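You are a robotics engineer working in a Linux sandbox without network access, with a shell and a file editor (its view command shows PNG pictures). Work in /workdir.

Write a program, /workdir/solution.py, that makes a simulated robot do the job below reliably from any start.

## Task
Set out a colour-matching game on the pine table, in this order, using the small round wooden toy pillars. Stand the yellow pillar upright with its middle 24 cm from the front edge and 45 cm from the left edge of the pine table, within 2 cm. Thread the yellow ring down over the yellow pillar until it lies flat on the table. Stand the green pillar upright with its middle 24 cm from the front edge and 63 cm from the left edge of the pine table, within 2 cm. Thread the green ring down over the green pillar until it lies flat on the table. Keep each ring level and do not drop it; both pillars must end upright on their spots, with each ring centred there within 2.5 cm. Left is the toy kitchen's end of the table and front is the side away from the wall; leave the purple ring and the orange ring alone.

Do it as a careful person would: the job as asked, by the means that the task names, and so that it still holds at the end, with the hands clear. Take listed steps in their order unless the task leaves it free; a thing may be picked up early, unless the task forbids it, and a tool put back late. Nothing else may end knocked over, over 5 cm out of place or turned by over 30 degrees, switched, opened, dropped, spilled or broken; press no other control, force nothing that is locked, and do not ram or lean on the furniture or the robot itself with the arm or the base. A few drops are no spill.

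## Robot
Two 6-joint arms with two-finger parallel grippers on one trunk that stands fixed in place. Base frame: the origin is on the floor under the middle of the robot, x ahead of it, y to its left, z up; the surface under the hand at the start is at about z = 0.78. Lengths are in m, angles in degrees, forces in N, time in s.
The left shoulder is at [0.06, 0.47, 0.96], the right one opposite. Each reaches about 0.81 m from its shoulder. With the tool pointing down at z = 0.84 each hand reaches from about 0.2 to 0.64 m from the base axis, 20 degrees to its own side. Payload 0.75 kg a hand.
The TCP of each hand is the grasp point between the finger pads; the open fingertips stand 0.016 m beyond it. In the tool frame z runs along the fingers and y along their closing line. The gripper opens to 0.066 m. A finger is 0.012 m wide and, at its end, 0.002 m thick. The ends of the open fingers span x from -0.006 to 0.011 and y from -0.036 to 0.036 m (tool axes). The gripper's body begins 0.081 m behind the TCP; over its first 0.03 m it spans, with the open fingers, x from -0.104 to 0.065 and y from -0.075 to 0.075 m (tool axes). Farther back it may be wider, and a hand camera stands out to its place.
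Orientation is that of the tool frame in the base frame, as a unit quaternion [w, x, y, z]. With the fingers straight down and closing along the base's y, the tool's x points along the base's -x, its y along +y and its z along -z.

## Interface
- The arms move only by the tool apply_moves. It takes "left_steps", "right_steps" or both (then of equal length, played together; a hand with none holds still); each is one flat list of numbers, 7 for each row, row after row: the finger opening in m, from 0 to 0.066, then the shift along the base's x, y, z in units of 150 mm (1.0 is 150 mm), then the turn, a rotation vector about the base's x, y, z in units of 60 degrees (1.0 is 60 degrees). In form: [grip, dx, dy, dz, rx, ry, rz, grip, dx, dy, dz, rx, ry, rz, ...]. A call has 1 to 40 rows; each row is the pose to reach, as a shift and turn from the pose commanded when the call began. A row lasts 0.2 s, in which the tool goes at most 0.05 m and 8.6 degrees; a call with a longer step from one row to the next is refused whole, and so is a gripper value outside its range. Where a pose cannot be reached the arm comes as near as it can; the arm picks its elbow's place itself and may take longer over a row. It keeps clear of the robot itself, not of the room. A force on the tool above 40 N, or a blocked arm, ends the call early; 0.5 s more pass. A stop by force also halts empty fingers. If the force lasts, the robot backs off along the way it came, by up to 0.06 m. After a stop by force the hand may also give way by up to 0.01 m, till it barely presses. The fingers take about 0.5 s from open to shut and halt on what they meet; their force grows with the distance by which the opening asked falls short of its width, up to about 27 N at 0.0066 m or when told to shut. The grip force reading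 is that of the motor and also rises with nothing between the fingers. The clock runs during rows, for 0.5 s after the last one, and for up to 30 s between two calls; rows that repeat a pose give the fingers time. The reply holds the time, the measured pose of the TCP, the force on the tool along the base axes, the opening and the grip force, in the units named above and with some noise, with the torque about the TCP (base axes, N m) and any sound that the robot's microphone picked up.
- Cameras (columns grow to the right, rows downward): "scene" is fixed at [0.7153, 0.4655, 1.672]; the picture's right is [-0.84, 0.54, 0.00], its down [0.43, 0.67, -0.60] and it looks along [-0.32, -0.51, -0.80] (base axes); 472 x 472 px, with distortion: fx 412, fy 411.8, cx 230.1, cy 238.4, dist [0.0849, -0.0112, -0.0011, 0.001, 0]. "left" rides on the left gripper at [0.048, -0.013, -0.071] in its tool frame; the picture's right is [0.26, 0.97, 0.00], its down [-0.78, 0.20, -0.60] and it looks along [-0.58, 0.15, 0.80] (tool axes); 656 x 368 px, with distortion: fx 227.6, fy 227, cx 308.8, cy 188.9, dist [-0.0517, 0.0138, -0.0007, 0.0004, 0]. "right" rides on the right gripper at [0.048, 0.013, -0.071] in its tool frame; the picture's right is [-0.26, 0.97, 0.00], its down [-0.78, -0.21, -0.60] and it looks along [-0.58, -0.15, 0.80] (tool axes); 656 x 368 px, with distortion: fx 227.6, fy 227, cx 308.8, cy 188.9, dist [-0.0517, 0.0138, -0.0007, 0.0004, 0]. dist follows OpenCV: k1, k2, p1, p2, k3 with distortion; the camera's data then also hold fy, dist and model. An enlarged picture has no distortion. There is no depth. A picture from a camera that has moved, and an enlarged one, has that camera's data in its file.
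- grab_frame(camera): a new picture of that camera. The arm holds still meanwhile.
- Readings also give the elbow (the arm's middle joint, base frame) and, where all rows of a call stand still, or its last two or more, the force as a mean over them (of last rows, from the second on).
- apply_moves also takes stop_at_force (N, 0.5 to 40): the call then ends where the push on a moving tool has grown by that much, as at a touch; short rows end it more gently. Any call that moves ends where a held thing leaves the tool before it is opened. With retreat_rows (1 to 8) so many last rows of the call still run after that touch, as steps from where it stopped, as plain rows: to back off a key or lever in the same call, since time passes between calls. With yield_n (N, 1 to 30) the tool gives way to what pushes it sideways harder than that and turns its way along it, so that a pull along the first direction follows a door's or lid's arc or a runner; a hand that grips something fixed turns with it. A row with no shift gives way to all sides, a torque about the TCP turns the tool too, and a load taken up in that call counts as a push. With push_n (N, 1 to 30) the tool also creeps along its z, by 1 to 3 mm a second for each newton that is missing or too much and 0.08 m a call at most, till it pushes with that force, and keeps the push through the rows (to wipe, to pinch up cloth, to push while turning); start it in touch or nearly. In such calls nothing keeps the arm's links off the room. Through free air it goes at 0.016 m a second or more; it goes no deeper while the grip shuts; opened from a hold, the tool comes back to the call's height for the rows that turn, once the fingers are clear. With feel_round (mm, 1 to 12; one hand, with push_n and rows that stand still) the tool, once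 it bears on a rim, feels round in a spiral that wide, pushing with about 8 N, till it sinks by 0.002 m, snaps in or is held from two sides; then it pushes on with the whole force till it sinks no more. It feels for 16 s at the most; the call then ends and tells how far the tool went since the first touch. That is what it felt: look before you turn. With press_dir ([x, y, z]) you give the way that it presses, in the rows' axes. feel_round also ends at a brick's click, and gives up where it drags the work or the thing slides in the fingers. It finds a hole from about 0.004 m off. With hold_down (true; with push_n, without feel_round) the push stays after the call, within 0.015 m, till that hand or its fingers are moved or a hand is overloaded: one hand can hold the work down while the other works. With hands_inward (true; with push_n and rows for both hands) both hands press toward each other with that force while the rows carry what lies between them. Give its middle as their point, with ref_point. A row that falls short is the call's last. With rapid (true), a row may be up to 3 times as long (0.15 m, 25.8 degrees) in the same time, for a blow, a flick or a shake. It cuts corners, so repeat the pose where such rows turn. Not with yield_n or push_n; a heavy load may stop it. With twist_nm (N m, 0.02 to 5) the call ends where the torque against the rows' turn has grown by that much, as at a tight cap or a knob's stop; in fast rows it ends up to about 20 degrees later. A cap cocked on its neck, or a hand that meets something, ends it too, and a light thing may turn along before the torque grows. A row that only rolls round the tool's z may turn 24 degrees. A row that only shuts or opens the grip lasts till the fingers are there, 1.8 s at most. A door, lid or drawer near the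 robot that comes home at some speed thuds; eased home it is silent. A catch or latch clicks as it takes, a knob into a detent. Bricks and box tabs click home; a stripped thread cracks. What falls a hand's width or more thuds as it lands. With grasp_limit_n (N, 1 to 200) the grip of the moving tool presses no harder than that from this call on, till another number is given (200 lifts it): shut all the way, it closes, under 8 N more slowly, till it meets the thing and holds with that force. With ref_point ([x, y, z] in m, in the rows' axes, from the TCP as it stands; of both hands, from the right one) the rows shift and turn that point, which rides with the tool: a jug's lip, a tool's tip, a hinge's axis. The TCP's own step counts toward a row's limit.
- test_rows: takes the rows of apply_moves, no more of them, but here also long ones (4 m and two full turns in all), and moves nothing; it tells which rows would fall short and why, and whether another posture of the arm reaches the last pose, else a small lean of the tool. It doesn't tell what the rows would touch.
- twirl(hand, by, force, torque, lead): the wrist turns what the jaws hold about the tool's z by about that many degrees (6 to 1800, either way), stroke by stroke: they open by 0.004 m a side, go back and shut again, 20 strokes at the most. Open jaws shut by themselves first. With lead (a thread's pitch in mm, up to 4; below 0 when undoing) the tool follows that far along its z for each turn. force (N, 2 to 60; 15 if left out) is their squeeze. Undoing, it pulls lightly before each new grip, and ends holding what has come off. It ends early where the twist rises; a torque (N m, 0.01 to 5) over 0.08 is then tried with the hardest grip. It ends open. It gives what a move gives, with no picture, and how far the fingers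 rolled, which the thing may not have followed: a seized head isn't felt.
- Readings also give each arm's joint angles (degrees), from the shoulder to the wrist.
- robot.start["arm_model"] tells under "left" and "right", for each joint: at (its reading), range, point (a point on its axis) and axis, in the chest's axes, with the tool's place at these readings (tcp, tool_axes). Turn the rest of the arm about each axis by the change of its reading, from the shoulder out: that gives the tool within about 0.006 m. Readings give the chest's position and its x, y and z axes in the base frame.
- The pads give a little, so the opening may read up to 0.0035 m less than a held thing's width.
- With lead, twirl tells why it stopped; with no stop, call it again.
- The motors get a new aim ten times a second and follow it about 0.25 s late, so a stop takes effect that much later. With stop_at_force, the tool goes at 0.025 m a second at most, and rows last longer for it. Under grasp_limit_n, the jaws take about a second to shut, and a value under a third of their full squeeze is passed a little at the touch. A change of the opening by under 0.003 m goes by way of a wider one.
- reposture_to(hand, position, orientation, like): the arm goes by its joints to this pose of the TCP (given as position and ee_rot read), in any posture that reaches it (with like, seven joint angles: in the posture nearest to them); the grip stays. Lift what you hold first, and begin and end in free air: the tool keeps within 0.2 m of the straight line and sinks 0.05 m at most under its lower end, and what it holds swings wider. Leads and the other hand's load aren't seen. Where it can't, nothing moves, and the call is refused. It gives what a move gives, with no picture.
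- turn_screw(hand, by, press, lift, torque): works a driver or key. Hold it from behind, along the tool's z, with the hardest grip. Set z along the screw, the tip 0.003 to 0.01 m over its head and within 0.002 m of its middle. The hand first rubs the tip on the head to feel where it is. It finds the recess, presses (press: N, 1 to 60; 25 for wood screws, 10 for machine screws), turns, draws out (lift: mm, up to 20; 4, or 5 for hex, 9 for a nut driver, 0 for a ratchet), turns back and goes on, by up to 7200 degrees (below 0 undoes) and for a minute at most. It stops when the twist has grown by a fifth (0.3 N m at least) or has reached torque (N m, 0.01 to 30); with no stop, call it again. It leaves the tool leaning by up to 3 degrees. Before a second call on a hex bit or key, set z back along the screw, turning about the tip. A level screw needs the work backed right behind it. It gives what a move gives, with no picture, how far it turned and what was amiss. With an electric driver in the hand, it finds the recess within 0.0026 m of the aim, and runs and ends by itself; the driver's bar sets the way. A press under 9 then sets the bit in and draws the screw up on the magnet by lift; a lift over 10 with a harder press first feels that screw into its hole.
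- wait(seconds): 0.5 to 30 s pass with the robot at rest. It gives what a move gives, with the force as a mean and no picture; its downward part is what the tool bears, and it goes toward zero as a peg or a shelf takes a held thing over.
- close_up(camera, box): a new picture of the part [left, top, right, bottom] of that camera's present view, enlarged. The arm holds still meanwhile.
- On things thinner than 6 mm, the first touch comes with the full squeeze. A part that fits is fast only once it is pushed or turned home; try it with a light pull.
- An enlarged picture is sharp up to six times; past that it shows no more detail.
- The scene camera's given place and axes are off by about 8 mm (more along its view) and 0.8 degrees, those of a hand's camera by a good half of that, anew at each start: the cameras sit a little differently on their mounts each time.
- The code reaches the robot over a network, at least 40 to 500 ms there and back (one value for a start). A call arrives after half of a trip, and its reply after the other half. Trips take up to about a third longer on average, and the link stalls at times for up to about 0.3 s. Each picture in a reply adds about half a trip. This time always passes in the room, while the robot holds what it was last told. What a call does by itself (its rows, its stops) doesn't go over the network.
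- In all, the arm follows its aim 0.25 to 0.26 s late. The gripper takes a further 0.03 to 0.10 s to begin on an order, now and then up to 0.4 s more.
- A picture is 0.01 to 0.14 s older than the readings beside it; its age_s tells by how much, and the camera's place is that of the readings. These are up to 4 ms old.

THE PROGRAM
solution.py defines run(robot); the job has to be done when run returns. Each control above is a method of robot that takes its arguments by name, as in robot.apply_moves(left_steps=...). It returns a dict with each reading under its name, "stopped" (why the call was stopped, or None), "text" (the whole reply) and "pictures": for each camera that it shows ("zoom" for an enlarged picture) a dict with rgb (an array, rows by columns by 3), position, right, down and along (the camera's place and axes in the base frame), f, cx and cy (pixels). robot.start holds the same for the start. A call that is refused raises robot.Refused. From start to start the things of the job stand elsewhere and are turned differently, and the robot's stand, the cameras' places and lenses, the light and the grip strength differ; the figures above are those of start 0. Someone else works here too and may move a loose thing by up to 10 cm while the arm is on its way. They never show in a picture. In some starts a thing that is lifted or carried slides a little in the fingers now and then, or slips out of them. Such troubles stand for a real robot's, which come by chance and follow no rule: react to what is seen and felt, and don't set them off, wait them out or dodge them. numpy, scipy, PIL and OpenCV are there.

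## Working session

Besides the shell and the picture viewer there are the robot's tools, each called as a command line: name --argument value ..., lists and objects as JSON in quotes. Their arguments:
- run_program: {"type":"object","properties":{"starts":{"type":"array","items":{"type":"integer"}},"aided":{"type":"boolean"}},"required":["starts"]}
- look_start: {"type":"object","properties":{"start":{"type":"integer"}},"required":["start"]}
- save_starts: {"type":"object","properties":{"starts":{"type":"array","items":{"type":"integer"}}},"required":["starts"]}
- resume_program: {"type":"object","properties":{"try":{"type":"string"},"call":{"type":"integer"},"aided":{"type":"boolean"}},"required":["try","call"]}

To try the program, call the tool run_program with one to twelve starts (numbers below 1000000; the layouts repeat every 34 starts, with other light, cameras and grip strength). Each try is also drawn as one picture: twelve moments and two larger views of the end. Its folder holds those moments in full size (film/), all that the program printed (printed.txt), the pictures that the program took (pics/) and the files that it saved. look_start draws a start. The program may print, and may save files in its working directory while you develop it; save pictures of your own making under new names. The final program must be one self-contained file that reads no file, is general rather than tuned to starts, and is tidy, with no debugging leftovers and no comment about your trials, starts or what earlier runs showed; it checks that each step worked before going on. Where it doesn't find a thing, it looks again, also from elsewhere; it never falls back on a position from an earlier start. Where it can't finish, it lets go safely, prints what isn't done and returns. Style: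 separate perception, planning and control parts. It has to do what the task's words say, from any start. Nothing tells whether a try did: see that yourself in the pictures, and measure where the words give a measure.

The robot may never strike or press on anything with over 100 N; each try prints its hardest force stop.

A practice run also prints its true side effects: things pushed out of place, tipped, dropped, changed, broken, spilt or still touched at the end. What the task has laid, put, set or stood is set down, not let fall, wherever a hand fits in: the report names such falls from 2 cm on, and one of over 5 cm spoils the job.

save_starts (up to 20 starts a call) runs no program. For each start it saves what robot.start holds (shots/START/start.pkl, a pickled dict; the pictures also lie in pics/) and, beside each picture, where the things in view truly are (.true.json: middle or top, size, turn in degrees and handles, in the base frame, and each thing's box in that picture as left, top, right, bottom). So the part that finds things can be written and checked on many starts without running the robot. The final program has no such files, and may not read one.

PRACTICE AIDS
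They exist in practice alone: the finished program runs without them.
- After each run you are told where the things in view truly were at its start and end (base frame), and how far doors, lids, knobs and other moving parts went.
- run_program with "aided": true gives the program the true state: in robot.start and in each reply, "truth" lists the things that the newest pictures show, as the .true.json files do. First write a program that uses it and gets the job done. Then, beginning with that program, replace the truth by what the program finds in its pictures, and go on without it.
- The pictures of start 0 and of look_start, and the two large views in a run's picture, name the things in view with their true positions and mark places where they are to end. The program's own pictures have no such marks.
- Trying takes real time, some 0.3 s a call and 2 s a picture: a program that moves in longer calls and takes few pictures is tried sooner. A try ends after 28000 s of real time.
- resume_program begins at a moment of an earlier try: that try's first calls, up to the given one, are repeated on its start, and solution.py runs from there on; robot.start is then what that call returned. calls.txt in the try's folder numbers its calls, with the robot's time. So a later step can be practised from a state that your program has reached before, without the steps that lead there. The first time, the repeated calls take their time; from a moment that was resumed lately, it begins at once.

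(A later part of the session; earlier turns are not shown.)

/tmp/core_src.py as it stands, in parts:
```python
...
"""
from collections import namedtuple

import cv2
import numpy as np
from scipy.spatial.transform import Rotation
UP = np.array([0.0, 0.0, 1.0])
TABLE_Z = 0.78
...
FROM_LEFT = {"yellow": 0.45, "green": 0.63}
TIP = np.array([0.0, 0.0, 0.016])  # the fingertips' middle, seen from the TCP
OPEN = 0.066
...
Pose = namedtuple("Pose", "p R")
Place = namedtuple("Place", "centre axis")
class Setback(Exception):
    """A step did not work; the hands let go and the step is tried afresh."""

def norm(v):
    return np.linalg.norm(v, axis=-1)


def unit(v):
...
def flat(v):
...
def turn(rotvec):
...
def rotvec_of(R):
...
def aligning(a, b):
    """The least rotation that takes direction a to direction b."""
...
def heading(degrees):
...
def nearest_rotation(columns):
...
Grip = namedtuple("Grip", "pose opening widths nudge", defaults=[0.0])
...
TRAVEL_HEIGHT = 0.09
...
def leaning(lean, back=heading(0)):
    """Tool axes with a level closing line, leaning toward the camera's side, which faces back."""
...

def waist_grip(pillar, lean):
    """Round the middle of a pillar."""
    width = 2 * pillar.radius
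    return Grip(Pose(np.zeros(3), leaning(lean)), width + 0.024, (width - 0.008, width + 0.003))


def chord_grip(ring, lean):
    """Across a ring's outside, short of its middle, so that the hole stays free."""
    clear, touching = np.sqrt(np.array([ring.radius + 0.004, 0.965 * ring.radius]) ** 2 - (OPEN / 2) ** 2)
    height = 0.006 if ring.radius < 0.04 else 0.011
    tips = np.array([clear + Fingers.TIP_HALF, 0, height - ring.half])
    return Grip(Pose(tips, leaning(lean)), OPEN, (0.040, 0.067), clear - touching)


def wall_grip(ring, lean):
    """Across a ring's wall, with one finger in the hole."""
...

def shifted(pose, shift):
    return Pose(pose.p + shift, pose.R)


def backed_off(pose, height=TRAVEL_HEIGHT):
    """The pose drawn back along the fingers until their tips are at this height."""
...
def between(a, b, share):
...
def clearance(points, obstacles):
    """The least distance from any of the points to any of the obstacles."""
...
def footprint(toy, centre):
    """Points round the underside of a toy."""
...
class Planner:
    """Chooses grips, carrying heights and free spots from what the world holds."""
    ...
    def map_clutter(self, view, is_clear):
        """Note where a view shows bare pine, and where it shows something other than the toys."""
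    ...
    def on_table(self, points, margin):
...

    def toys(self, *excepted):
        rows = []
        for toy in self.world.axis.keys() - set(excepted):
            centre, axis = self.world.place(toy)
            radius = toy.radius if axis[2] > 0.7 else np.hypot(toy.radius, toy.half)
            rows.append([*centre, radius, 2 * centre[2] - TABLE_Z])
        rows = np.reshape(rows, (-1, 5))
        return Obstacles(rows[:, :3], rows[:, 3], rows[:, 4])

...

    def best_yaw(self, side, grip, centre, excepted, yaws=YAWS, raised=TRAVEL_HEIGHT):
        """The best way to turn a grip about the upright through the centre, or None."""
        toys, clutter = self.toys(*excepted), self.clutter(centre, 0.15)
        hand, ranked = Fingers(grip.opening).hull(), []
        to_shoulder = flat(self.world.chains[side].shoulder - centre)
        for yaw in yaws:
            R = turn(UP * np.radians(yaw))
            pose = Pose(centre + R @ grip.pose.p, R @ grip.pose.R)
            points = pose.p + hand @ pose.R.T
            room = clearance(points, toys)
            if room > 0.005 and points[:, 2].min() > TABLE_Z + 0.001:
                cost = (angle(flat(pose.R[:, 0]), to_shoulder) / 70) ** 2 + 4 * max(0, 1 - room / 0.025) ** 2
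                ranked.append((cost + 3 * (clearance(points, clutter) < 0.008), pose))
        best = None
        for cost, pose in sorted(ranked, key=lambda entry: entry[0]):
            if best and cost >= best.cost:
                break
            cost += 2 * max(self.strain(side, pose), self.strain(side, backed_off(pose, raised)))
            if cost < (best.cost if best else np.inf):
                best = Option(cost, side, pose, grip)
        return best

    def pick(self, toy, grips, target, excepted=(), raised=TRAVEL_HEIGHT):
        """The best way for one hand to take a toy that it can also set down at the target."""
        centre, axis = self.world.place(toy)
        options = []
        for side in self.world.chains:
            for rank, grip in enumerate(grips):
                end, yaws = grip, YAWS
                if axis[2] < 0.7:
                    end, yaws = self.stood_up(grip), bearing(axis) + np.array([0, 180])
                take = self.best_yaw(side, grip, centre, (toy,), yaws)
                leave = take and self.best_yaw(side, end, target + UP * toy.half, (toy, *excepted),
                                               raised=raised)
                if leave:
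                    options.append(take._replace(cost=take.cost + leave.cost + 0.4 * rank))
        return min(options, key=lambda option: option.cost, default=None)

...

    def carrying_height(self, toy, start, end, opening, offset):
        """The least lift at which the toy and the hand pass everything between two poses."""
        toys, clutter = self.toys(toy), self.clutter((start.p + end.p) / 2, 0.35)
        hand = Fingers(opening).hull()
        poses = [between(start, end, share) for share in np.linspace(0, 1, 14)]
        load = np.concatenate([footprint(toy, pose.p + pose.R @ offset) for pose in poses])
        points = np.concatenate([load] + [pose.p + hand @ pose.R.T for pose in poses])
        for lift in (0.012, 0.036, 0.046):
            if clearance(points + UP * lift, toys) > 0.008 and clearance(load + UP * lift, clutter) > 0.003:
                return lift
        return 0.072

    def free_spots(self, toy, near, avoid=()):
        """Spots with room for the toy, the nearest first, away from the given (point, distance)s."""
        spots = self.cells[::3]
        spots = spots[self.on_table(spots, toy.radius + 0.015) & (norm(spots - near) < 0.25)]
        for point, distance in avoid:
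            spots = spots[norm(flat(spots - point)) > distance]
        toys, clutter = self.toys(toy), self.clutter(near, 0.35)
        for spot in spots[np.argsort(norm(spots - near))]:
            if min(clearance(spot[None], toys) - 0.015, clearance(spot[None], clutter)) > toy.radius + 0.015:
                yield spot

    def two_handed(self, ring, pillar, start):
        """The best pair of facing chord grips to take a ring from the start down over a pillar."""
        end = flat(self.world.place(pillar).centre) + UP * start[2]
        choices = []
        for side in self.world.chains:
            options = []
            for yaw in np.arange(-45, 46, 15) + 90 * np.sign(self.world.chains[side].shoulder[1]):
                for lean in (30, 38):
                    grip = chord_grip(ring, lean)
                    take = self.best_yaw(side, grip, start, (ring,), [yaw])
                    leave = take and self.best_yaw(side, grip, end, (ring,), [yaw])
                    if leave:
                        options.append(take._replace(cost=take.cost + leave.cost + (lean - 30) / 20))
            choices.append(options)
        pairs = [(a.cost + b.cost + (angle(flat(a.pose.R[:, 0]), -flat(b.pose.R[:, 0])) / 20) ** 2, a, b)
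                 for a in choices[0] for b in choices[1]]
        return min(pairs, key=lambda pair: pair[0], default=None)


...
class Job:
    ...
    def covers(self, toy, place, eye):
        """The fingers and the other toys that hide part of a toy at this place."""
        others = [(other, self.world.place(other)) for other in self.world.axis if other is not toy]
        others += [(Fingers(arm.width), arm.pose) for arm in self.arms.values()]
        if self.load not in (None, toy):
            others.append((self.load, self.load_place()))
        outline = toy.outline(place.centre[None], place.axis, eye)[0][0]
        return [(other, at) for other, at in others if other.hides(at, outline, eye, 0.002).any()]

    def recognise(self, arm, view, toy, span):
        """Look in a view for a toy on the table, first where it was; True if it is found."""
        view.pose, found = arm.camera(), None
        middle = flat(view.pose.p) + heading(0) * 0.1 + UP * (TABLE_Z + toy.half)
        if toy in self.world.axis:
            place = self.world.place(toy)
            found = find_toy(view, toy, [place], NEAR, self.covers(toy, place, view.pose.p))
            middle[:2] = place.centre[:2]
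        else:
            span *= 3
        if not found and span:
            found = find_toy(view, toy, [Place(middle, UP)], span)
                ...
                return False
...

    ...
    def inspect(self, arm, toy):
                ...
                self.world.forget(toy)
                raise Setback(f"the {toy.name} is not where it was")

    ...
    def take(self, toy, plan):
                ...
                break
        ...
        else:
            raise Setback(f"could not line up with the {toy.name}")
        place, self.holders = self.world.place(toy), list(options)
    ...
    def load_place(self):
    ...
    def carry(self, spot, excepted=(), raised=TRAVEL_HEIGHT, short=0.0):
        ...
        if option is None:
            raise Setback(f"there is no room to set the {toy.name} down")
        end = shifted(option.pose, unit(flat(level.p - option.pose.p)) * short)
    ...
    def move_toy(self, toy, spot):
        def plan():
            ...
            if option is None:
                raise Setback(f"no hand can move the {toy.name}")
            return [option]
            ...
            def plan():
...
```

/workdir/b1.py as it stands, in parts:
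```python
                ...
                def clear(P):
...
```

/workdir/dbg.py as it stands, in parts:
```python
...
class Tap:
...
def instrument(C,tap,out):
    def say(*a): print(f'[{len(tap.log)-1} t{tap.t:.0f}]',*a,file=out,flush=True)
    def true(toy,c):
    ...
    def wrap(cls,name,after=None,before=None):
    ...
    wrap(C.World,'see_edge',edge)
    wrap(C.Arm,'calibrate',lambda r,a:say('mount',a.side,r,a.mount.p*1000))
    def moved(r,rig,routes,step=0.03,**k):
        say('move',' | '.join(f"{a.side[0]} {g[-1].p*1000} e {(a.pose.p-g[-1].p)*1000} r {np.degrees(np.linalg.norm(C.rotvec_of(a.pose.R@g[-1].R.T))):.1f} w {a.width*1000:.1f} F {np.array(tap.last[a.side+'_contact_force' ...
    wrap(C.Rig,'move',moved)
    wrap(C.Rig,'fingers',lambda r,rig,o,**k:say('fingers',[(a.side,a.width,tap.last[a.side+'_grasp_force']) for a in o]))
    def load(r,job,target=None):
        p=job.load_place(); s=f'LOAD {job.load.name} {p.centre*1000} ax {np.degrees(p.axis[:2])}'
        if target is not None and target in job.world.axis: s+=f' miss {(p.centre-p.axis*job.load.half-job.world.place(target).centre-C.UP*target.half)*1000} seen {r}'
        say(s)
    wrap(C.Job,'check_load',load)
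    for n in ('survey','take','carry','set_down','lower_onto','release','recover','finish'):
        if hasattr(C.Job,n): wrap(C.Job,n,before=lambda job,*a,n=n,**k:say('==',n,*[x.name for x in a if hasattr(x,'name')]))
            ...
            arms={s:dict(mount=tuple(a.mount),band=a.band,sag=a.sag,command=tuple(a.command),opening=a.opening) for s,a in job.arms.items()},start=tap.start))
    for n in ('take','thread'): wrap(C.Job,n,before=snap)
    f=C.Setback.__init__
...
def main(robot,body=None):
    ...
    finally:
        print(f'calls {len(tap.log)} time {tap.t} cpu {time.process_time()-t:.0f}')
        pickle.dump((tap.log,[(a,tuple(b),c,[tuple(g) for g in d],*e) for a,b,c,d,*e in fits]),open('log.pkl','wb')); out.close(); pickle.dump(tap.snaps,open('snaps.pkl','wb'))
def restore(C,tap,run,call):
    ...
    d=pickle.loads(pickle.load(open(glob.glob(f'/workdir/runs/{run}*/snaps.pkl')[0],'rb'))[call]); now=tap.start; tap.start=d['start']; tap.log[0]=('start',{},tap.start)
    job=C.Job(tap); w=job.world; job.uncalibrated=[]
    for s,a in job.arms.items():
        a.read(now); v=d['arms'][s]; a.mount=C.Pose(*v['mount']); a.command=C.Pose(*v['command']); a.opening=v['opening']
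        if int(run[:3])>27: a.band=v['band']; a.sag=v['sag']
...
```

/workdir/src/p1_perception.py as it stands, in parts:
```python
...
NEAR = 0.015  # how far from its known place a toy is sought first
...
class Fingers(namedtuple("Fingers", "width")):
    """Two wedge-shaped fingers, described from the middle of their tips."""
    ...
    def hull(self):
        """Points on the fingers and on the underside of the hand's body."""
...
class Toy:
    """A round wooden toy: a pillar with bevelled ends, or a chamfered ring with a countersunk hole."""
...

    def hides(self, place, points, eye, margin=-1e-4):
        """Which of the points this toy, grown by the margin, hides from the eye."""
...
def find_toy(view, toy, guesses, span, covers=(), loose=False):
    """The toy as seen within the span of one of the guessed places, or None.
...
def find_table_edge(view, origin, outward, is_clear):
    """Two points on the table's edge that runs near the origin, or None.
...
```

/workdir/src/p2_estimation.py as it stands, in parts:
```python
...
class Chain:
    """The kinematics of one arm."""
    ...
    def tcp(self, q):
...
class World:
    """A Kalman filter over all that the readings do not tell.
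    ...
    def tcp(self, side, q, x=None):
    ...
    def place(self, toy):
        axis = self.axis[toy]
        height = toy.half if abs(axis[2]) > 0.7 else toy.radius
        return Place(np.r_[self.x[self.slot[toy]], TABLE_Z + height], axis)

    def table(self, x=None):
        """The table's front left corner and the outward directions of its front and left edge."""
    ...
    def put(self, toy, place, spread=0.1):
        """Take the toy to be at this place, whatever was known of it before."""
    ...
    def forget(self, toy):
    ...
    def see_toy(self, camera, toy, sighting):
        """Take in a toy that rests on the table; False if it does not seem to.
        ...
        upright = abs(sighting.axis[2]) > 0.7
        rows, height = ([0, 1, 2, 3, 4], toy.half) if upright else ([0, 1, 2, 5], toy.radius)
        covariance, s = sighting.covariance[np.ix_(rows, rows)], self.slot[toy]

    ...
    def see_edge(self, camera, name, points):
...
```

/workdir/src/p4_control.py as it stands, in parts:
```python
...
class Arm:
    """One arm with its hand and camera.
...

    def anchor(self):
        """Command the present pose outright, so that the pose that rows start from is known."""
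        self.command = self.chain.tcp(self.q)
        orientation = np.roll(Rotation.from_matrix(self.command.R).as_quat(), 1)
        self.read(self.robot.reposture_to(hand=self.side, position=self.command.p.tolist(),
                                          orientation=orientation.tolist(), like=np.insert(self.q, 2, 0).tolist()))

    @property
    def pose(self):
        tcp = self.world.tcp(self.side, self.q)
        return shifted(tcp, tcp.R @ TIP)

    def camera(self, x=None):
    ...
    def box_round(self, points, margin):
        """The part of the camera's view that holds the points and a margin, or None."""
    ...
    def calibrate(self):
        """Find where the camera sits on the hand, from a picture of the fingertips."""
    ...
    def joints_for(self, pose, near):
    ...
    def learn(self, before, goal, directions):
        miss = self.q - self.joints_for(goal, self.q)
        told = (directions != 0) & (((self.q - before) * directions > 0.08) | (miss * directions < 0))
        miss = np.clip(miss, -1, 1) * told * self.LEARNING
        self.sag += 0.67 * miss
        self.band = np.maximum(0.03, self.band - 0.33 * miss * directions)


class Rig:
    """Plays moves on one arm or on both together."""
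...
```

```bash
cd /workdir && python - <<'E'
p='src/p4_control.py'; s=open(p).read()
a=s.index('class Rig:')
s=s[:a]+'''class Load:
    """A toy in one hand or between two, and how it sits there."""

    def __init__(self, toy, grips, place):
        self.toy, self.grips, self.arms = toy, grips, list(grips)
        self.first_spacing = self.spacing()
        self.note(place)

    def spacing(self):
        return norm(self.arms[0].pose.p - self.arms[-1].pose.p)

    def is_held(self):
        return (self.spacing() > self.first_spacing - 0.012
                and all(arm.width > grip.widths[0] / 2 for arm, grip in self.grips.items()))

    def frame(self):
        """The pose of the hand, or of the middle between the two hands."""
        if len(self.arms) == 1:
            return self.arms[0].pose
        a, b = (arm.pose for arm in self.arms)
        across, closing = unit(a.p - b.p), unit(a.R[:, 1] - b.R[:, 1])
        return Pose((a.p + b.p) / 2, nearest_rotation([across, closing, np.cross(across, closing)]))

    def note(self, place):
        frame = self.frame()
        self.hold = Place((place.centre - frame.p) @ frame.R, place.axis @ frame.R)

    @property
    def place(self):
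        frame = self.frame()
        return Place(frame.p + frame.R @ self.hold.centre, frame.R @ self.hold.axis)

    @property
    def lift(self):
        """How far the toy is above where it would rest."""
        centre, axis = self.place
        return centre[2] - self.toy.resting_height(axis) - TABLE_Z

    def poses_for(self, centre, upright=True):
        """The hands' poses that put the toy's middle here."""
        now = self.place
        R = swing = aligning(now.axis, UP) if upright else np.eye(3)
        if len(self.arms) == 2:  # a ring pivots on the fingertips, so the hands need only roll
            across = self.frame().R[:, 0]
            swing = turn(across * (rotvec_of(R) @ across))
        return {arm: Pose(centre + R @ (arm.pose.p - now.centre), swing @ arm.pose.R) for arm in self.arms}


class Rig:
    """Plays moves on one arm or on both together."""

    def __init__(self, robot, world):
        self.robot = robot
        self.arms = {side: Arm(robot, side, world) for side in world.chains}
        self.load = None

    def read(self, reply):
        for arm in self.arms.values():
            arm.read(reply)

    def play(self, aims):
        rows = {arm: arm.rows(aims[arm]) for arm in aims}
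        try:
            reply = self.robot.apply_moves(**{f"{arm.side}_steps": rows[arm][0] for arm in rows})
        except self.robot.Refused as refusal:
            raise Setback(f"a move was refused ({refusal})") from refusal
        self.read(reply)
        for arm in aims:
            arm.command = arm.chain.tcp(arm.aim(arm.q, 0)) if reply["stopped"] else rows[arm][1]
        if reply["stopped"]:
            raise Setback(f"a move was stopped ({reply['stopped']})")

    def move(self, routes, step=0.03, learn=True):
        """Take each arm through its list of poses; the lists are equally long.

        Only moves through free air are fit to learn from.
        """
        paths = {arm: [arm.pose] for arm in routes}
        for goals in zip(*routes.values()):
            legs = [(path[-1], goal) for path, goal in zip(paths.values(), goals)]
            count = max(int(max(norm(b.p - a.p) / step, norm(rotvec_of(b.R @ a.R.T)) / 0.09)) + 1
                        for a, b in legs)
            for path, (a, b) in zip(paths.values(), legs):
                path += [between(a, b, (i + 1) / count) for i in range(count)]
        aims, directions, before = {}, {}, {arm: arm.q for arm in routes}
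        for arm, path in paths.items():
            aims[arm], directions[arm] = arm.aims(path[1:])
        for first in range(0, len(aims[arm]), 40):
            self.play({arm: aims[arm][first:first + 40] for arm in aims})
        # How far pressing hands get toward each other is up to the thing between them.
        closer = np.mean([(arm.pose.p - path[-1].p) @ unit(arm.press) for arm, path in paths.items()])
        for arm, path in paths.items() if learn else ():
            arm.learn(before[arm], shifted(path[-1], closer * unit(arm.press)), directions[arm])

    def settle(self, goals, tolerance):
        """Move to the poses and correct until the hands are within the tolerance."""
        for _ in range(3):
            self.move({arm: [goal] for arm, goal in goals.items()}, 0.015)
            goals = {arm: goal for arm, goal in goals.items() if miss(arm.pose, goal) > tolerance}
            if not goals:
                break

    def travel(self, goals):
        """Move empty hands to the poses, above everything on the table."""
        self.move({arm: [backed_off(arm.pose), backed_off(goal), goal] for arm, goal in goals.items()}, 0.035)

    def shift_load(self, spot, lift, step=0.01, upright=True, learn=True):
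        """Bring the held toy over a spot, so far above where it would rest."""
        height = self.load.toy.resting_height(UP if upright else self.load.place.axis)
        goals = self.load.poses_for(flat(spot) + UP * (TABLE_Z + height + lift), upright)
        self.move({arm: [goal] for arm, goal in goals.items()}, step, learn)

    def squeeze(self, force):
        """Let both hands press toward each other with this force from now on."""
        left, right = self.arms.values()
        left.press = force * unit(flat(right.pose.p - left.pose.p))
        right.press = -left.press
        self.move({arm: [arm.pose] for arm in (left, right)}, learn=False)

    def fingers(self, arm, opening, **options):
        """Open or shut a hand while its arm holds still."""
        arm.opening = opening
        self.read(self.robot.apply_moves(**{f"{arm.side}_steps": [opening] + [0.0] * 6}, **options))

    def pause(self):
        self.read(self.robot.wait(seconds=0.5))


'''
s=s.replace('''        miss = self.q - self.joints_for(goal, self.q)
        told = (directions != 0) & (((self.q - before) * directions > 0.08) | (miss * directions < 0))
        miss = np.clip(miss, -1, 1) * told * self.LEARNING
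        self.sag += 0.67 * miss
        self.band = np.maximum(0.03, self.band - 0.33 * miss * directions)''','''        error = self.q - self.joints_for(goal, self.q)
        told = (directions != 0) & (((self.q - before) * directions > 0.08) | (error * directions < 0))
        error = np.clip(error, -1, 1) * told * self.LEARNING
        self.sag += 0.67 * error
        self.band = np.maximum(0.03, self.band - 0.33 * error * directions)''')
a=s.index('    def anchor(self):'); b=s.index('    @property\n    def pose')
s=s[:a]+'''    def anchor(self):
        """Command a pose outright, so that the pose that rows start from is known."""
        aim = self.aim(self.q, 0)
        self.command = self.chain.tcp(aim)
        orientation = np.roll(Rotation.from_matrix(self.command.R).as_quat(), 1)
        with suppress(self.robot.Refused):
            self.read(self.robot.reposture_to(hand=self.side, position=self.command.p.tolist(),
                                              orientation=orientation.tolist(),
                                              like=np.insert(aim, 2, 0).tolist()))

'''+s[b:]
open(p,'w').write(s)

p='src/p0_head.py'; s=open(p).read()
s=s.replace('from collections import namedtuple\n','from collections import namedtuple\nfrom contextlib import suppress\nfrom itertools import islice\n')
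s=s.replace('''def norm(v):''','''class NoGrip(Setback):
    """No hand can take a toy from where it is to where it is wanted."""


def norm(v):''')
open(p,'w').write(s)

p='src/p1_perception.py'; s=open(p).read()
s=s.replace('''    def hides(self, place, points, eye, margin=-1e-4):''','''    def resting_height(self, axis):
        return self.half if abs(axis[2]) > 0.7 else self.radius

    def hides(self, place, points, eye, margin=-1e-4):''')
open(p,'w').write(s)

p='src/p2_estimation.py'; s=open(p).read()
s=s.replace('''        height = toy.half if abs(axis[2]) > 0.7 else toy.radius
        return Place(np.r_[self.x[self.slot[toy]], TABLE_Z + height], axis)''','''        return Place(np.r_[self.x[self.slot[toy]], TABLE_Z + toy.resting_height(axis)], axis)''')
s=s.replace('''        rows, height = ([0, 1, 2, 3, 4], toy.half) if upright else ([0, 1, 2, 5], toy.radius)
''','''        rows, height = [0, 1, 2, 3, 4] if upright else [0, 1, 2, 5], toy.resting_height(sighting.axis)
''')
open(p,'w').write(s)

p='src/p3_planning.py'; s=open(p).read()
s=s.replace('''def waist_grip(pillar, lean):
    """Round the middle of a pillar."""
    width = 2 * pillar.radius
    return Grip(Pose(np.zeros(3), leaning(lean)), width + 0.024, (width - 0.008, width + 0.003))''','''def waist_grip(pillar, lean, rise=0.0):
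    """Round the middle of a pillar, or so much above it."""
    width = 2 * pillar.radius
    return Grip(Pose(UP * rise, leaning(lean)), width + 0.024, (width - 0.008, width + 0.003))''')
s=s.replace("OPEN, (0.040, 0.067), clear - touching)","OPEN, (0.054, 0.067), clear - touching)")
s=s.replace('''def shifted(pose, shift):''','''def plain_grips(toy, axis):
    """The ways for one hand to move a toy about, the best first."""
    if toy.is_ring:
        return [wall_grip(toy, lean) for lean in (5, 15)]
    if axis[2] < 0.7:
        return [waist_grip(toy, lean) for lean in (45, -35)]
    return [waist_grip(toy, lean) for lean in (15, 25, 5, 35)] + [waist_grip(toy, 10, 0.01)]


def miss(pose, goal):
    """How far a hand is from its goal; height counts for less."""
    return norm((pose.p - goal.p) * [1, 1, 0.6])


def shifted(pose, shift):''')
a=s.index('    def carrying_height('); b=s.index('    def free_spots(')
s=s[:a]+'''    def carrying_height(self, toy, start, end, hands):
        """The least lift at which a toy and its hands pass everything on their way.

        The toy's middle goes from start to end; hands holds each one's opening, first and last pose.
        """
        toys, clutter = self.toys(toy), self.clutter((start + end) / 2, 0.35)
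        shares = np.linspace(0, 1, 14)
        load = np.concatenate([footprint(toy, start + (end - start) * share) for share in shares])
        poses = [(opening, between(first, last, share)) for opening, first, last in hands for share in shares]
        points = np.concatenate([load] + [pose.p + Fingers(opening).hull() @ pose.R.T for opening, pose in poses])
        for lift in (0.012, 0.036, 0.046):
            if clearance(points + UP * lift, toys) > 0.008 and clearance(load + UP * lift, clutter) > 0.003:
                return lift
        return 0.072

'''+s[b:]
a=s.index('    def free_spots('); b=s.index('    def two_handed(')
s=s[:a]+'''    def free_spots(self, toy, near, avoid=()):
        """Spots with room for the toy, the nearest first, away from the given (point, distance)s."""
        spots = self.cells[self.on_table(self.cells, toy.radius + 0.015) & (norm(self.cells - near) < 0.3)]
        for point, distance in avoid:
            spots = spots[norm(flat(spots - point)) > distance]
        toys, clutter = self.toys(toy), self.clutter(near, 0.4)
        spots = spots[np.argsort(norm(spots - near))]
        while len(spots):
            spot, spots = spots[0], spots[1:]
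            if min(clearance(spot[None], toys) - 0.008, clearance(spot[None], clutter)) > toy.radius + 0.012:
                yield spot
                spots = spots[norm(spots - spot) > 0.035]

'''+s[b:]
s=s.replace('''        return min(pairs, key=lambda pair: pair[0], default=None)''','''        cost, *options = min(pairs, key=lambda pair: pair[0], default=[np.inf])
        return options if cost < 6 else []''')
s=s.replace('''        """The best way for one hand to take a toy that it can also set down at the target."""''','''        """The best way, if any, for one hand to take a toy that it can also set down at the target."""''')
s=s.replace('''        return min(options, key=lambda option: option.cost, default=None)''','''        return sorted(options, key=lambda option: option.cost)[:1]''')
s=s.replace('''"""The best pair of facing chord grips to take''','''"""The best pair, if any, of facing chord grips to take''')
s=s.replace("def pick(self, toy, grips, target, excepted=(), raised=TRAVEL_HEIGHT):","def pick(self, toy, grips, target, raised=TRAVEL_HEIGHT):")
s=s.replace('''self.best_yaw(side, end, target + UP * toy.half, (toy, *excepted),
                                               raised=raised)''','''self.best_yaw(side, end, target + UP * toy.half, toy, raised=raised)''')
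s=s.replace("self.best_yaw(side, grip, centre, (toy,), yaws)","self.best_yaw(side, grip, centre, toy, yaws)").replace("(ring,), [yaw])","ring, [yaw])")
s=s.replace("def best_yaw(self, side, grip, centre, excepted, yaws","def best_yaw(self, side, grip, centre, toy, yaws").replace("self.toys(*excepted), self.clutter(centre, 0.15)","self.toys(toy), self.clutter(centre, 0.15)")
s=s.replace("    def toys(self, *excepted):","    def toys(self, excepted):").replace("self.world.axis.keys() - set(excepted)","self.world.axis.keys() - {excepted}")
open(p,'w').write(s)
E
cat > src/p5_job.py <<'E'
# ---------------------------------------------------------------------------------------------
# Looking
# ---------------------------------------------------------------------------------------------

class Scout:
    """Points the hands' cameras and feeds what they show into the world."""

    # Where the left and the right camera look from: (x, left y, right y, the hand's lean).
    LOOKOUTS = [(0.245, 0.42, -0.15, -8), (0.27, 0.36, -0.11, 2), (0.31, 0.30, -0.15, 12),
                (0.24, 0.47, -0.28, -3), (0.245, 0.30, -0.10, -8), (0.33, 0.46, -0.25, 6)]

    def __init__(self, toys, world, planner, rig):
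        self.toys, self.world, self.planner, self.rig = toys, world, planner, rig
        self.may_lie = set()  # pillars that may have fallen over

    def covers(self, toy, place, eye):
        """The fingers and the other toys that hide part of a toy at this place."""
        others = [(other, self.world.place(other)) for other in self.world.axis]
        others += [(Fingers(arm.width), arm.pose) for arm in self.rig.arms.values()]
        others += [(self.rig.load.toy, self.rig.load.place)] if self.rig.load else []
        outline = toy.outline(place.centre[None], place.axis, eye)[0][0]
        return [(other, at) for other, at in others if other is not toy and other.hides(at, outline, eye, 0.002).any()]

    def is_plausible(self, toy, found):
        """Whether a toy found in a new place is within the play area, and is not a part of another."""
        for other in self.world.axis.keys() - {toy}:
            distance = norm(flat(self.world.place(other).centre - found.centre))
            if other.colour == toy.colour and 0.006 < distance < other.radius + toy.radius - 0.006:
                return False
        return found.centre[0] < 0.66

    def recognise(self, arm, view, toy, span):
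        """Look in a view for a toy on the table, first where it was; True if it is found."""
        view.pose, found = arm.camera(), None
        middle = flat(view.pose.p) + heading(0) * 0.1
        if toy in self.world.axis:
            place = self.world.place(toy)
            found = find_toy(view, toy, [place], NEAR, self.covers(toy, place, view.pose.p))
            middle = flat(place.centre)
        else:
            span *= 3
        if not found and span:
            axes = [UP] + [heading(yaw) for yaw in range(0, 180, 20) if toy in self.may_lie]
            found = find_toy(view, toy, [Place(middle + UP * (TABLE_Z + toy.resting_height(axis)), axis)
                                         for axis in axes], span)
            if found and not self.is_plausible(toy, found):
                return False
        return bool(found) and self.world.see_toy(arm.camera, toy, found)

    def find_all(self, arm, view):
        return {toy for toy in self.toys if self.recognise(arm, view, toy, 0.12)}

    def close_view(self, arm, *places):
        points = [toy.outline(at.centre[None], at.axis, arm.camera().p)[0][0] for toy, at in places]
        return arm.view(arm.box_round(np.concatenate(points), 0.012))

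    def confirm(self, arm, toy):
        """Measure a toy closely; True if it is where it was."""
        return self.recognise(arm, self.close_view(arm, (toy, self.world.place(toy))), toy, 0)

    def inspect(self, arm, toy):
        if not self.confirm(arm, toy) and toy not in self.find_all(arm, arm.view()):
            raise Setback(f"the {toy.name} is not where it was")

    def measure_table(self, arm, view, lean):
        for name, wanted in (("front", lean < 0), ("left", arm.side == "left")):
            view.pose, (_, outward) = arm.camera(), self.world.table()
            origin = flat(view.pose.p) + UP * TABLE_Z + outward[name] * 0.08 * (name == "left")
            points = find_table_edge(view, origin, outward[name], arm.is_clear) if wanted else None
            if points is not None:
                self.world.see_edge(arm.camera, name, points)
        view.pose = arm.camera()
        self.planner.map_clutter(view, arm.is_clear)

    def survey(self, least=1):
        """Look over the table from above, from several places if need be, for its edges and the toys."""
        missing, arms = set(self.toys), self.rig.arms.values()
        for count, (x, left, right, lean) in enumerate(self.LOOKOUTS, 1):
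            goals = {}
            for arm, y, back in zip(arms, (left, right), (165, 195)):
                R = leaning(lean, heading(back))
                goals[arm] = Pose(np.array([x, y, TABLE_Z + 0.39]) + R @ (TIP - arm.mount.p), R)
                arm.opening = OPEN
            self.rig.travel(goals)
            for arm in arms:
                if not arm.calibrated:
                    arm.calibrate()
            views = {arm: arm.view() for arm in arms if arm.calibrated}
            for arm, view in views.items():
                missing -= self.find_all(arm, view)
            for arm, view in views.items():
                self.measure_table(arm, view, lean)
            if count >= least and not missing and len(views) == 2 and min(self.world.edge_votes.values()) >= 2:
                return
        for toy in missing:
            self.world.forget(toy)

    def check_load(self, target=None):
        """Measure how the held toy sits, and with it the toy that it is going to; True if that is seen."""
        load, seen, target_seen = self.rig.load, [], False
        if not load.is_held():
            raise Setback(f"the {load.toy.name} has slipped out")
        for arm in load.arms:
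            view = self.close_view(arm, (load.toy, load.place),
                                   *([(target, self.world.place(target))] if target else []))
            found = find_toy(view, load.toy, [load.place], 0.009,
                             self.covers(load.toy, load.place, view.pose.p), loose=True)
            if found:
                seen.append((arm, (found.centre - view.pose.p) @ view.pose.R, found.axis @ view.pose.R))
                load.note(found)
            target_seen |= bool(target) and self.recognise(arm, view, target, 0)
        if not seen:
            raise Setback(f"the {load.toy.name} is not seen in the hand")
        centre, axis = np.mean([(arm.camera().p + arm.camera().R @ centre, arm.camera().R @ axis)
                                for arm, centre, axis in seen], 0)
        load.note(Place(centre, unit(axis)))
        return target_seen


# ---------------------------------------------------------------------------------------------
# The job
# ---------------------------------------------------------------------------------------------

class Job:
    MIDDLE = np.array([0.33, 0.0, TABLE_Z])  # where both hands reach well

    def __init__(self, robot):
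        self.pillars = {colour: Toy(colour, "pillar", 0.0149, 0.06) for colour in FROM_LEFT}
        self.rings = {"yellow": Toy("yellow", "ring", 0.0348, 0.026),
                      "green": Toy("green", "ring", 0.0487, 0.026)}
        self.toys = [*self.rings.values(), *self.pillars.values()]
        self.world = World({side: Chain(robot.start, side) for side in ("left", "right")}, self.toys)
        self.planner = Planner(self.world)
        self.rig = Rig(robot, self.world)
        self.arms = self.rig.arms
        self.scout = Scout(self.toys, self.world, self.planner, self.rig)

    # Taking and leaving

    @staticmethod
    def rest_pose(arm):
        return Pose(np.array([0.30, 0.85 * arm.chain.shoulder[1], TABLE_Z + 0.22]), leaning(0, heading(180)))

    def line_up(self, toy, plan):
        """Bring open hands to a toy, looking again at each stage; return their options.

        plan gives one option for each hand that is to hold the toy.
        """
        planned = None
        for _ in range(10):
            centre = self.world.place(toy).centre
            if planned is None or norm(centre - planned) > 0.012:
                options, planned = {self.arms[option.side]: option for option in plan()}, centre
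                if not options:
                    raise NoGrip(f"no hand can move the {toy.name}")
                heights = [2 * (centre[2] - TABLE_Z) + 0.015, 0.0]
                for arm, option in options.items():
                    arm.opening = option.grip.opening
                self.rig.travel({arm: backed_off(options[arm].pose) if arm in options else self.rest_pose(arm)
                                 for arm in self.arms.values()})
                if not any([toy in self.scout.find_all(arm, arm.view()) for arm in options]):
                    self.scout.inspect(next(iter(options)), toy)
                continue
            goals = {arm: shifted(option.pose, centre - planned) for arm, option in options.items()}
            if max(miss(arm.pose, goal) for arm, goal in goals.items()) < 0.0018:
                return options
            height = heights.pop(0) if heights else 0.0
            self.rig.settle({arm: backed_off(goal, height) for arm, goal in goals.items()},
                            0.003 if height else 0.0013)
            if not any([self.scout.confirm(arm, toy) for arm in options]):
                self.scout.inspect(next(iter(options)), toy)
        raise Setback(f"could not line up with the {toy.name}")

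    def take(self, toy, plan):
        grips = {arm: option.grip for arm, option in self.line_up(toy, plan).items()}
        (arm, grip), (centre, axis) = next(iter(grips.items())), self.world.place(toy)
        if grip.nudge:
            self.rig.move({arm: [shifted(arm.pose, -unit(flat(arm.pose.R[:, 0])) * grip.nudge)] for arm in grips},
                          0.004, learn=False)
        self.world.forget(toy)
        place = Place(centre, axis * -np.sign(axis @ arm.pose.R[:, 2]))
        self.rig.load = Load(toy, grips, place)
        if len(grips) == 2:
            for force in (5, 9):
                self.rig.squeeze(force)
        else:
            for force in (6, 200):
                self.rig.fingers(arm, 0.0, grasp_limit_n=force)
        self.rig.load = Load(toy, grips, place)
        if not grip.widths[0] < arm.width < grip.widths[1]:
            raise Setback(f"the fingers have no good hold on the {toy.name}")
        self.rig.shift_load(self.rig.load.place.centre, 0.012, 0.006, upright=False)
        self.scout.check_load()

    def carry(self, spot, raised=TRAVEL_HEIGHT, short=0.0):
        """Take the held toy upright to a spot, or to just short of it, no higher than need be."""
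        load = self.rig.load
        toy, rise = load.toy, UP * (TABLE_Z + load.toy.half)
        start, end, hands = flat(load.place.centre) + rise, flat(spot) + rise, load.poses_for(np.zeros(3))
        turned = dict(hands)
        if len(hands) == 1:
            (arm, grip), = load.grips.items()
            option = self.planner.best_yaw(arm.side, grip._replace(pose=hands[arm]), end, toy, raised=raised)
            if option is None:
                raise Setback(f"there is no room to set the {toy.name} down")
            turned[arm] = shifted(option.pose, -end)
        end = end + unit(start - end) * min(short, norm(start - end))
        routes = {arm: [shifted(hands[arm], start), shifted(turned[arm], end)] for arm in hands}
        lift = self.planner.carrying_height(toy, start, end, [(arm.width, *routes[arm]) for arm in hands])
        self.rig.move({arm: [shifted(pose, UP * lift) for pose in routes[arm]] for arm in hands}, 0.02 / len(hands))

    def touch_down(self, spot, upright=True):
        for depth in (0.002, 0.004, 0.006):
            self.rig.shift_load(spot, -depth, 0.003, upright, learn=False)
            if self.rig.load.lift < 0.0005:
                break

    def release(self):
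        """Let go of the toy where it is, and draw the hands back."""
        load, self.rig.load = self.rig.load, None
        axis = load.place.axis
        self.world.put(load.toy, load.place._replace(axis=UP if abs(axis[2]) > 0.7 else unit(flat(axis))), 0.002)
        if len(load.arms) == 2:
            self.rig.squeeze(0)
        else:
            self.rig.fingers(load.arms[0], load.grips[load.arms[0]].opening)
        for share in (0.4, 1.0):
            self.rig.move({arm: [between(arm.pose, backed_off(arm.pose), share)] for arm in load.arms}, 0.02)
        return load.arms

    def move_toy(self, toy, spot):
        """Take a toy in one hand and stand it on a spot; spot() gives the newest estimate of that."""
        self.take(toy, lambda: self.planner.pick(toy, plain_grips(toy, self.world.axis[toy]), spot()))
        self.carry(spot())
        self.rig.shift_load(spot(), 0.007)
        self.scout.check_load()
        self.touch_down(spot())
        self.scout.inspect(self.release()[0], toy)

    def move_aside(self, toy, near):
        """Move a toy to a free spot, clear of where the pillars are to stand; False if it cannot be."""
        avoid = [(self.world.spot(colour), toy.radius + 0.07) for colour in FROM_LEFT]
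        avoid.append((self.world.place(toy).centre, 0.04))
        for spot in islice(self.planner.free_spots(toy, flat(near) + UP * TABLE_Z, avoid), 8):
            if self.planner.pick(toy, plain_grips(toy, self.world.axis[toy]), spot):
                self.move_toy(toy, lambda: spot)
                return True
        return False

    def make_way(self, toy):
        """Bring a toy that no hand can deliver to where both reach, or else move its neighbour off."""
        centre = self.world.place(toy).centre
        neighbours = [other for other in self.world.axis
                      if other is not toy and self.distance(other, centre) < 0.1 and not self.is_done(other.colour)]
        if not (self.move_aside(toy, self.MIDDLE) or any(self.move_aside(other, centre) for other in neighbours)):
            raise Setback(f"no hand can get at the {toy.name}")

    # Threading

    def stage(self, ring, pillar):
        """Bring a ring that is too wide for one hand to where two hands can take it."""
        beside = self.world.place(pillar).centre - heading(0) * (ring.radius + pillar.radius + 0.025)
        for spot in islice(self.planner.free_spots(ring, flat(beside) + UP * TABLE_Z), 8):
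            if (self.planner.two_handed(ring, pillar, spot + UP * ring.half)
                    and self.planner.pick(ring, plain_grips(ring, UP), spot)):
                return self.move_toy(ring, lambda: spot)
        raise NoGrip(f"there is no room for both hands at the {ring.name}")

    def start_onto(self, pillar):
        """Hover with the held ring over a pillar, and dip it until the pillar is in its hole."""
        load, top = self.rig.load, 2 * pillar.half
        self.rig.shift_load(load.place.centre, top + 0.014)
        self.scout.check_load()
        gap, unseen = 0.012, 0
        for _ in range(60):
            self.rig.shift_load(self.world.place(pillar).centre, top + gap, 0.012 if gap > 0.01 else 0.004,
                                learn=gap > 0)
            unseen = 0 if self.scout.check_load(pillar) else unseen + 1
            if unseen > 4 or not self.stands(pillar.colour):
                raise Setback(f"the {pillar.name} is not seen on its spot")
            centre, axis = load.place
            off = self.distance(pillar, centre - axis * load.toy.half)
            if load.lift < top - 0.003 and off < 0.004:
                return
            gap = -0.007 if gap > 0 and not unseen and off < 0.002 and load.lift < top + 0.008 else 0.004
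        raise Setback(f"the {load.toy.name} would not go over its pillar")

    def lower_along(self, pillar):
        load = self.rig.load
        for _ in range(8):
            self.rig.shift_load(self.world.place(pillar).centre, max(0.005, load.lift - 0.018), 0.004, learn=False)
            self.scout.check_load(pillar)
            if load.lift < 0.009:
                return self.touch_down(self.world.place(pillar).centre)
        raise Setback(f"the {load.toy.name} sticks on its pillar")

    def thread(self, colour):
        ring, pillar = self.rings[colour], self.pillars[colour]
        spot = flat(self.world.place(pillar).centre) + UP * TABLE_Z

        def one_handed():
            return self.planner.pick(ring, [chord_grip(ring, lean) for lean in (7, 12)], spot, raised=0.1)

        def two_handed():
            return self.planner.two_handed(ring, pillar, self.world.place(ring).centre)

        is_wide = 2 * ring.radius > OPEN + 0.01
        if is_wide and not two_handed():
            self.stage(ring, pillar)
        self.take(ring, two_handed if is_wide else one_handed)
        self.carry(spot, raised=0.1, short=ring.radius + pillar.radius + 0.025)
        self.start_onto(pillar)
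        self.lower_along(pillar)
        arms = self.release()
        if not all([any([self.scout.confirm(arm, toy) for arm in arms]) for toy in (ring, pillar)]):
            raise Setback(f"the {ring.name} is not seen round its pillar")

    # Keeping track

    def distance(self, toy, point):
        return norm(flat(self.world.place(toy).centre - point))

    def stands(self, colour, tolerance=0.012):
        pillar = self.pillars[colour]
        return (pillar in self.world.axis and self.world.axis[pillar][2] > 0.7
                and self.distance(pillar, self.world.spot(colour)) < tolerance)

    def is_threaded(self, colour):
        ring, pillar = self.rings[colour], self.pillars[colour]
        return (ring in self.world.axis and pillar in self.world.axis
                and self.distance(ring, self.world.place(pillar).centre) < 0.008)

    def is_done(self, colour):
        return self.is_threaded(colour) and self.stands(colour, 0.016)

    def blocker(self, colour):
        """A toy that has to be moved before this colour's pillar and ring can go on their spot."""
        ring, pillar = self.rings[colour], self.pillars[colour]
        if self.is_threaded(colour):
            return pillar
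        for toy in self.world.axis.keys() - {pillar}:
            room = toy.radius + (pillar.radius + 0.004 if toy is ring else ring.radius + 0.012)
            if self.distance(toy, self.world.spot(colour)) < room:
                return toy
        return None

    def advance(self, colour):
        """Do the next thing that this colour needs."""
        stands, blocker = self.stands(colour), self.blocker(colour)
        toy = blocker or (self.rings if stands else self.pillars)[colour]
        if toy not in self.world.axis:
            raise Setback(f"the {toy.name} is not found")
        try:
            if blocker:
                if not self.move_aside(toy, self.world.place(toy).centre):
                    raise NoGrip(f"the {toy.name} is in the way")
            elif stands:
                self.thread(colour)
            else:
                self.move_toy(toy, lambda: self.world.spot(colour))
        except NoGrip:
            self.make_way(toy)

    def set_down_nearby(self):
        """Set the held toy down: where it is if there is room, or else on the nearest free spot."""
        load = self.rig.load
        toy, spot = load.toy, flat(load.place.centre) + UP * TABLE_Z
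        is_round_pillar = any(pillar in self.world.axis and self.distance(pillar, spot) < 0.005
                              and load.lift < 2 * pillar.half - 0.003 for pillar in self.pillars.values())
        if not is_round_pillar and clearance(spot[None], self.planner.toys(toy)) < toy.radius + 0.004:
            lift = load.lift + 0.008
            self.rig.shift_load(spot, lift, upright=False)
            spot = next(self.planner.free_spots(toy, spot - heading(0) * 0.05), spot)
            self.rig.shift_load(spot, lift, upright=False)
        upright = load.place.axis[2] > 0.7
        self.rig.shift_load(spot, 0.005, 0.006, upright, learn=False)
        self.touch_down(spot, upright)

    def let_go(self):
        """After a setback: set down what is still held, and lift the open hands clear."""
        self.rig.pause()
        self.scout.may_lie = set(self.pillars.values())
        with suppress(Setback):
            if self.rig.load and self.rig.load.is_held():
                self.set_down_nearby()
        with suppress(Setback):
            if self.rig.load:
                self.release()
        with suppress(Setback):
            self.rig.move({arm: [backed_off(arm.pose)] for arm in self.arms.values()}, 0.02, learn=False)

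    def attempt(self, lookouts):
        """Survey the table and do what is left, in the order of the steps; True if nothing was."""
        for arm in self.arms.values():
            arm.anchor()
        self.scout.survey(lookouts)
        if min(self.world.edge_votes.values()) == 0:
            raise Setback("the table's edges are not found")
        for steps in range(12):
            colour = next((colour for colour in FROM_LEFT if not self.is_done(colour)), None)
            if colour is None:
                return steps == 0
            self.advance(colour)
        return False

    def run(self):
        for count in range(12):
            try:
                if self.attempt(1 if count else 3):
                    break
            except Setback as setback:
                print(f"Setback: {setback}.")
                self.let_go()
        with suppress(Setback):
            self.rig.travel({arm: self.rest_pose(arm) for arm in self.arms.values()})
        for colour in FROM_LEFT:
            if not self.stands(colour, 0.016):
                print(f"Not done: the {colour} pillar is not seen upright on its spot.")
            if not self.is_threaded(colour):
                print(f"Not done: the {colour} ring is not seen lying round its pillar.")


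def run(robot):
    Job(robot).run()
E
python - <<'E'
p='/workdir/dbg.py'; s=open(p).read()
s=s.replace("wrap(C.Arm,'calibrate',lambda r,a:say('mount',a.side,r,a.mount.p*1000))","wrap(C.Arm,'calibrate',lambda r,a:say('mount',a.side,a.calibrated,a.mount.p*1000))")
s=s.replace("lambda r,rig,o,**k:say('fingers',[(a.side,a.width,tap.last[a.side+'_grasp_force']) for a in o])","lambda r,rig,a,o,**k:say('fingers',a.side,a.width,tap.last[a.side+'_grasp_force'])")
s=s.replace("p=job.load_place(); s=f'LOAD {job.load.name}","L=job.rig.load; p=L.place; s=f'LOAD {L.toy.name}").replace("job.load.half","L.toy.half").replace("wrap(C.Job,'check_load',load)","wrap(C.Scout,'check_load',load); wrap(C.Scout,'survey',before=lambda *a:say('== survey'))")
s=s.replace("('survey','take','carry','set_down','lower_onto','release','recover','finish')","('take','carry','touch_down','start_onto','lower_along','release','let_go','stage','make_way','move_aside')")
s=s.replace("for n in ('take','thread'): wrap","for n in ('advance','take'): wrap")
s=s.replace("job.uncalibrated=[]","pass").replace("a.read(now); v=","a.calibrated=True; a.read(now) if 'left_position' in now else None; v=")
s=s.replace("    job=C.Job(tap);","    if 'left_position' not in now: now=tap.wait(seconds=.5)\n    job=C.Job(tap);")
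s=s.replace("def say(*a):","def say(*a):").replace("        print(f'calls","        out.flush(); T=open('trace.txt').read(); print('dips',[x.count(' miss ') for x in [y.split('==')[0] for y in T.split('== start_onto')[1:]]],end=' ')\n        print(f'calls")
open(p,'w').write(s)
E
cp main.py solution.py; python -c "
import dbg; C=dbg.load()" && python -m pyflakes /tmp/core_src.py 2>&1 | head
```

```text
python3.13: No module named pyflakes
```

run_program --starts '[0,4]' --aided true

```text
start 0: the program ran to its end; ended at 30 s after 24 calls; force stops 0; side effects: toy pillar is still touched; picture: runs/029_start0/film.png
truly, at the start (base frame, m): toy pillar middle [0.379, 0.08, 0.81], turned 107.0 degrees; pine table top [0.47, -0.245, 0.78], turned -90.0 degrees; stacking ring middle [0.391, 0.235, 0.793], turned 44.0 degrees; toy pillar middle [0.396, 0.027, 0.81], turned -36.0 degrees; stacking ring middle [0.368, -0.092, 0.793], turned 45.0 degrees; letter block X middle [0.486, -0.35, 0.799], turned -90.0 degrees; letter block V middle [0.555, -0.333, 0.799], turned -90.0 degrees; letter block W middle [0.386, -0.43, 0.799], turned -90.0 degrees; board book middle [0.646, -0.3, 0.788], turned -90.0 degrees; letter block Y middle [0.506, -0.43, 0.799], turned -90.0 degrees
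truly, at the end (base frame, m): toy pillar middle [0.38, 0.078, 0.823], turned 106.0 degrees; pine table top [0.47, -0.245, 0.78], turned -90.0 degrees; stacking ring middle [0.391, 0.235, 0.793], turned 44.0 degrees; toy pillar middle [0.396, 0.027, 0.81], turned -36.0 degrees; stacking ring middle [0.368, -0.092, 0.793], turned 45.0 degrees; letter block W middle [0.386, -0.43, 0.799], turned -90.0 degrees; letter block X middle [0.486, -0.35, 0.799], turned -90.0 degrees; letter block Y middle [0.506, -0.43, 0.799], turned -90.0 degrees; board book middle [0.426, -0.56, 0.788], turned -84.0 degrees; letter block V middle [0.555, -0.333, 0.799], turned -90.0 degrees; wax crayon middle [0.6, -0.52, 0.786], turned -87.0 degrees; wax crayon middle [0.59, -0.55, 0.786], turned -92.0 degrees; letter block A middle [0.779, 0.014, 0.803], turned -87.0 degrees; wax crayon middle [0.58, -0.58, 0.786], turned -83.0 degrees; wax crayon middle [0.57, -0.61, 0.786], turned -87.0 degrees; letter block E middle [0.779, -0.047, 0.803], turned -95.0 degrees
**k)
              ~~~~~^^^^^^^^^^
TypeError: instrument.<locals>.moved() takes from 3 to 4 positional arguments but 5 were given

dips [] calls 25 time 29.5 cpu 7

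start 4: the program ran to its end; ended at 43 s after 27 calls; force stops 0; side effects: toy pillar is still touched; picture: runs/029_start4/film.png
truly, at the start (base frame, m): toy pillar middle [0.353, 0.044, 0.81], turned -158.0 degrees; pine table top [0.47, -0.295, 0.78], turned -90.0 degrees; stacking ring middle [0.317, 0.257, 0.793], turned 90.0 degrees; toy pillar middle [0.34, -0.031, 0.81], turned 39.0 degrees; stacking ring middle [0.28, -0.136, 0.793], turned -96.0 degrees; letter block X middle [0.447, -0.4, 0.799], turned -90.0 degrees
truly, at the end (base frame, m): toy pillar middle [0.354, 0.044, 0.823], turned -159.0 degrees; pine table top [0.47, -0.295, 0.78], turned -90.0 degrees; stacking ring middle [0.317, 0.257, 0.793], turned 90.0 degrees; toy pillar middle [0.34, -0.031, 0.81], turned 39.0 degrees; stacking ring middle [0.28, -0.136, 0.793], turned -96.0 degrees; letter block W middle [0.347, -0.48, 0.799], turned -90.0 degrees; letter block X middle [0.447, -0.4, 0.799], turned -90.0 degrees; letter block Y middle [0.467, -0.48, 0.799], turned -90.0 degrees; letter block V middle [0.516, -0.383, 0.799], turned -90.0 degrees; board book middle [0.387, -0.61, 0.788], turned -84.0 degrees; board book middle [0.607, -0.35, 0.788], turned -90.0 degrees; wax crayon middle [0.6, -0.57, 0.786], turned -87.0 degrees; wax crayon middle [0.59, -0.6, 0.786], turned -92.0 degrees; wax crayon middle [0.58, -0.63, 0.786], turned -83.0 degrees; letter block A middle [0.779, -0.036, 0.803], turned -87.0 degrees; wax crayon middle [0.57, -0.66, 0.786], turned -87.0 degrees
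**k)
              ~~~~~^^^^^^^^^^
TypeError: instrument.<locals>.moved() takes from 3 to 4 positional arguments but 5 were given

dips [] calls 28 time 42.9 cpu 5
```

```bash
cd /workdir && sed -i 's/def moved(r,rig,routes,step=0.03,\*\*k)/def moved(r,rig,routes,*aa,**k)/' dbg.py && ls runs/029_start0 runs/025_start0; cat runs/025_start0/printed.txt | head -5
```

```text
runs/025_start0:
calls.txt
film
film.png
log.pkl
pics
printed.txt
snaps.pkl
solution.py
trace.txt

runs/029_start0:
calls.txt
film
film.png
log.pkl
pics
printed.txt
snaps.pkl
solution.py
trace.txt
calls 47 time 69.2 cpu 0
```

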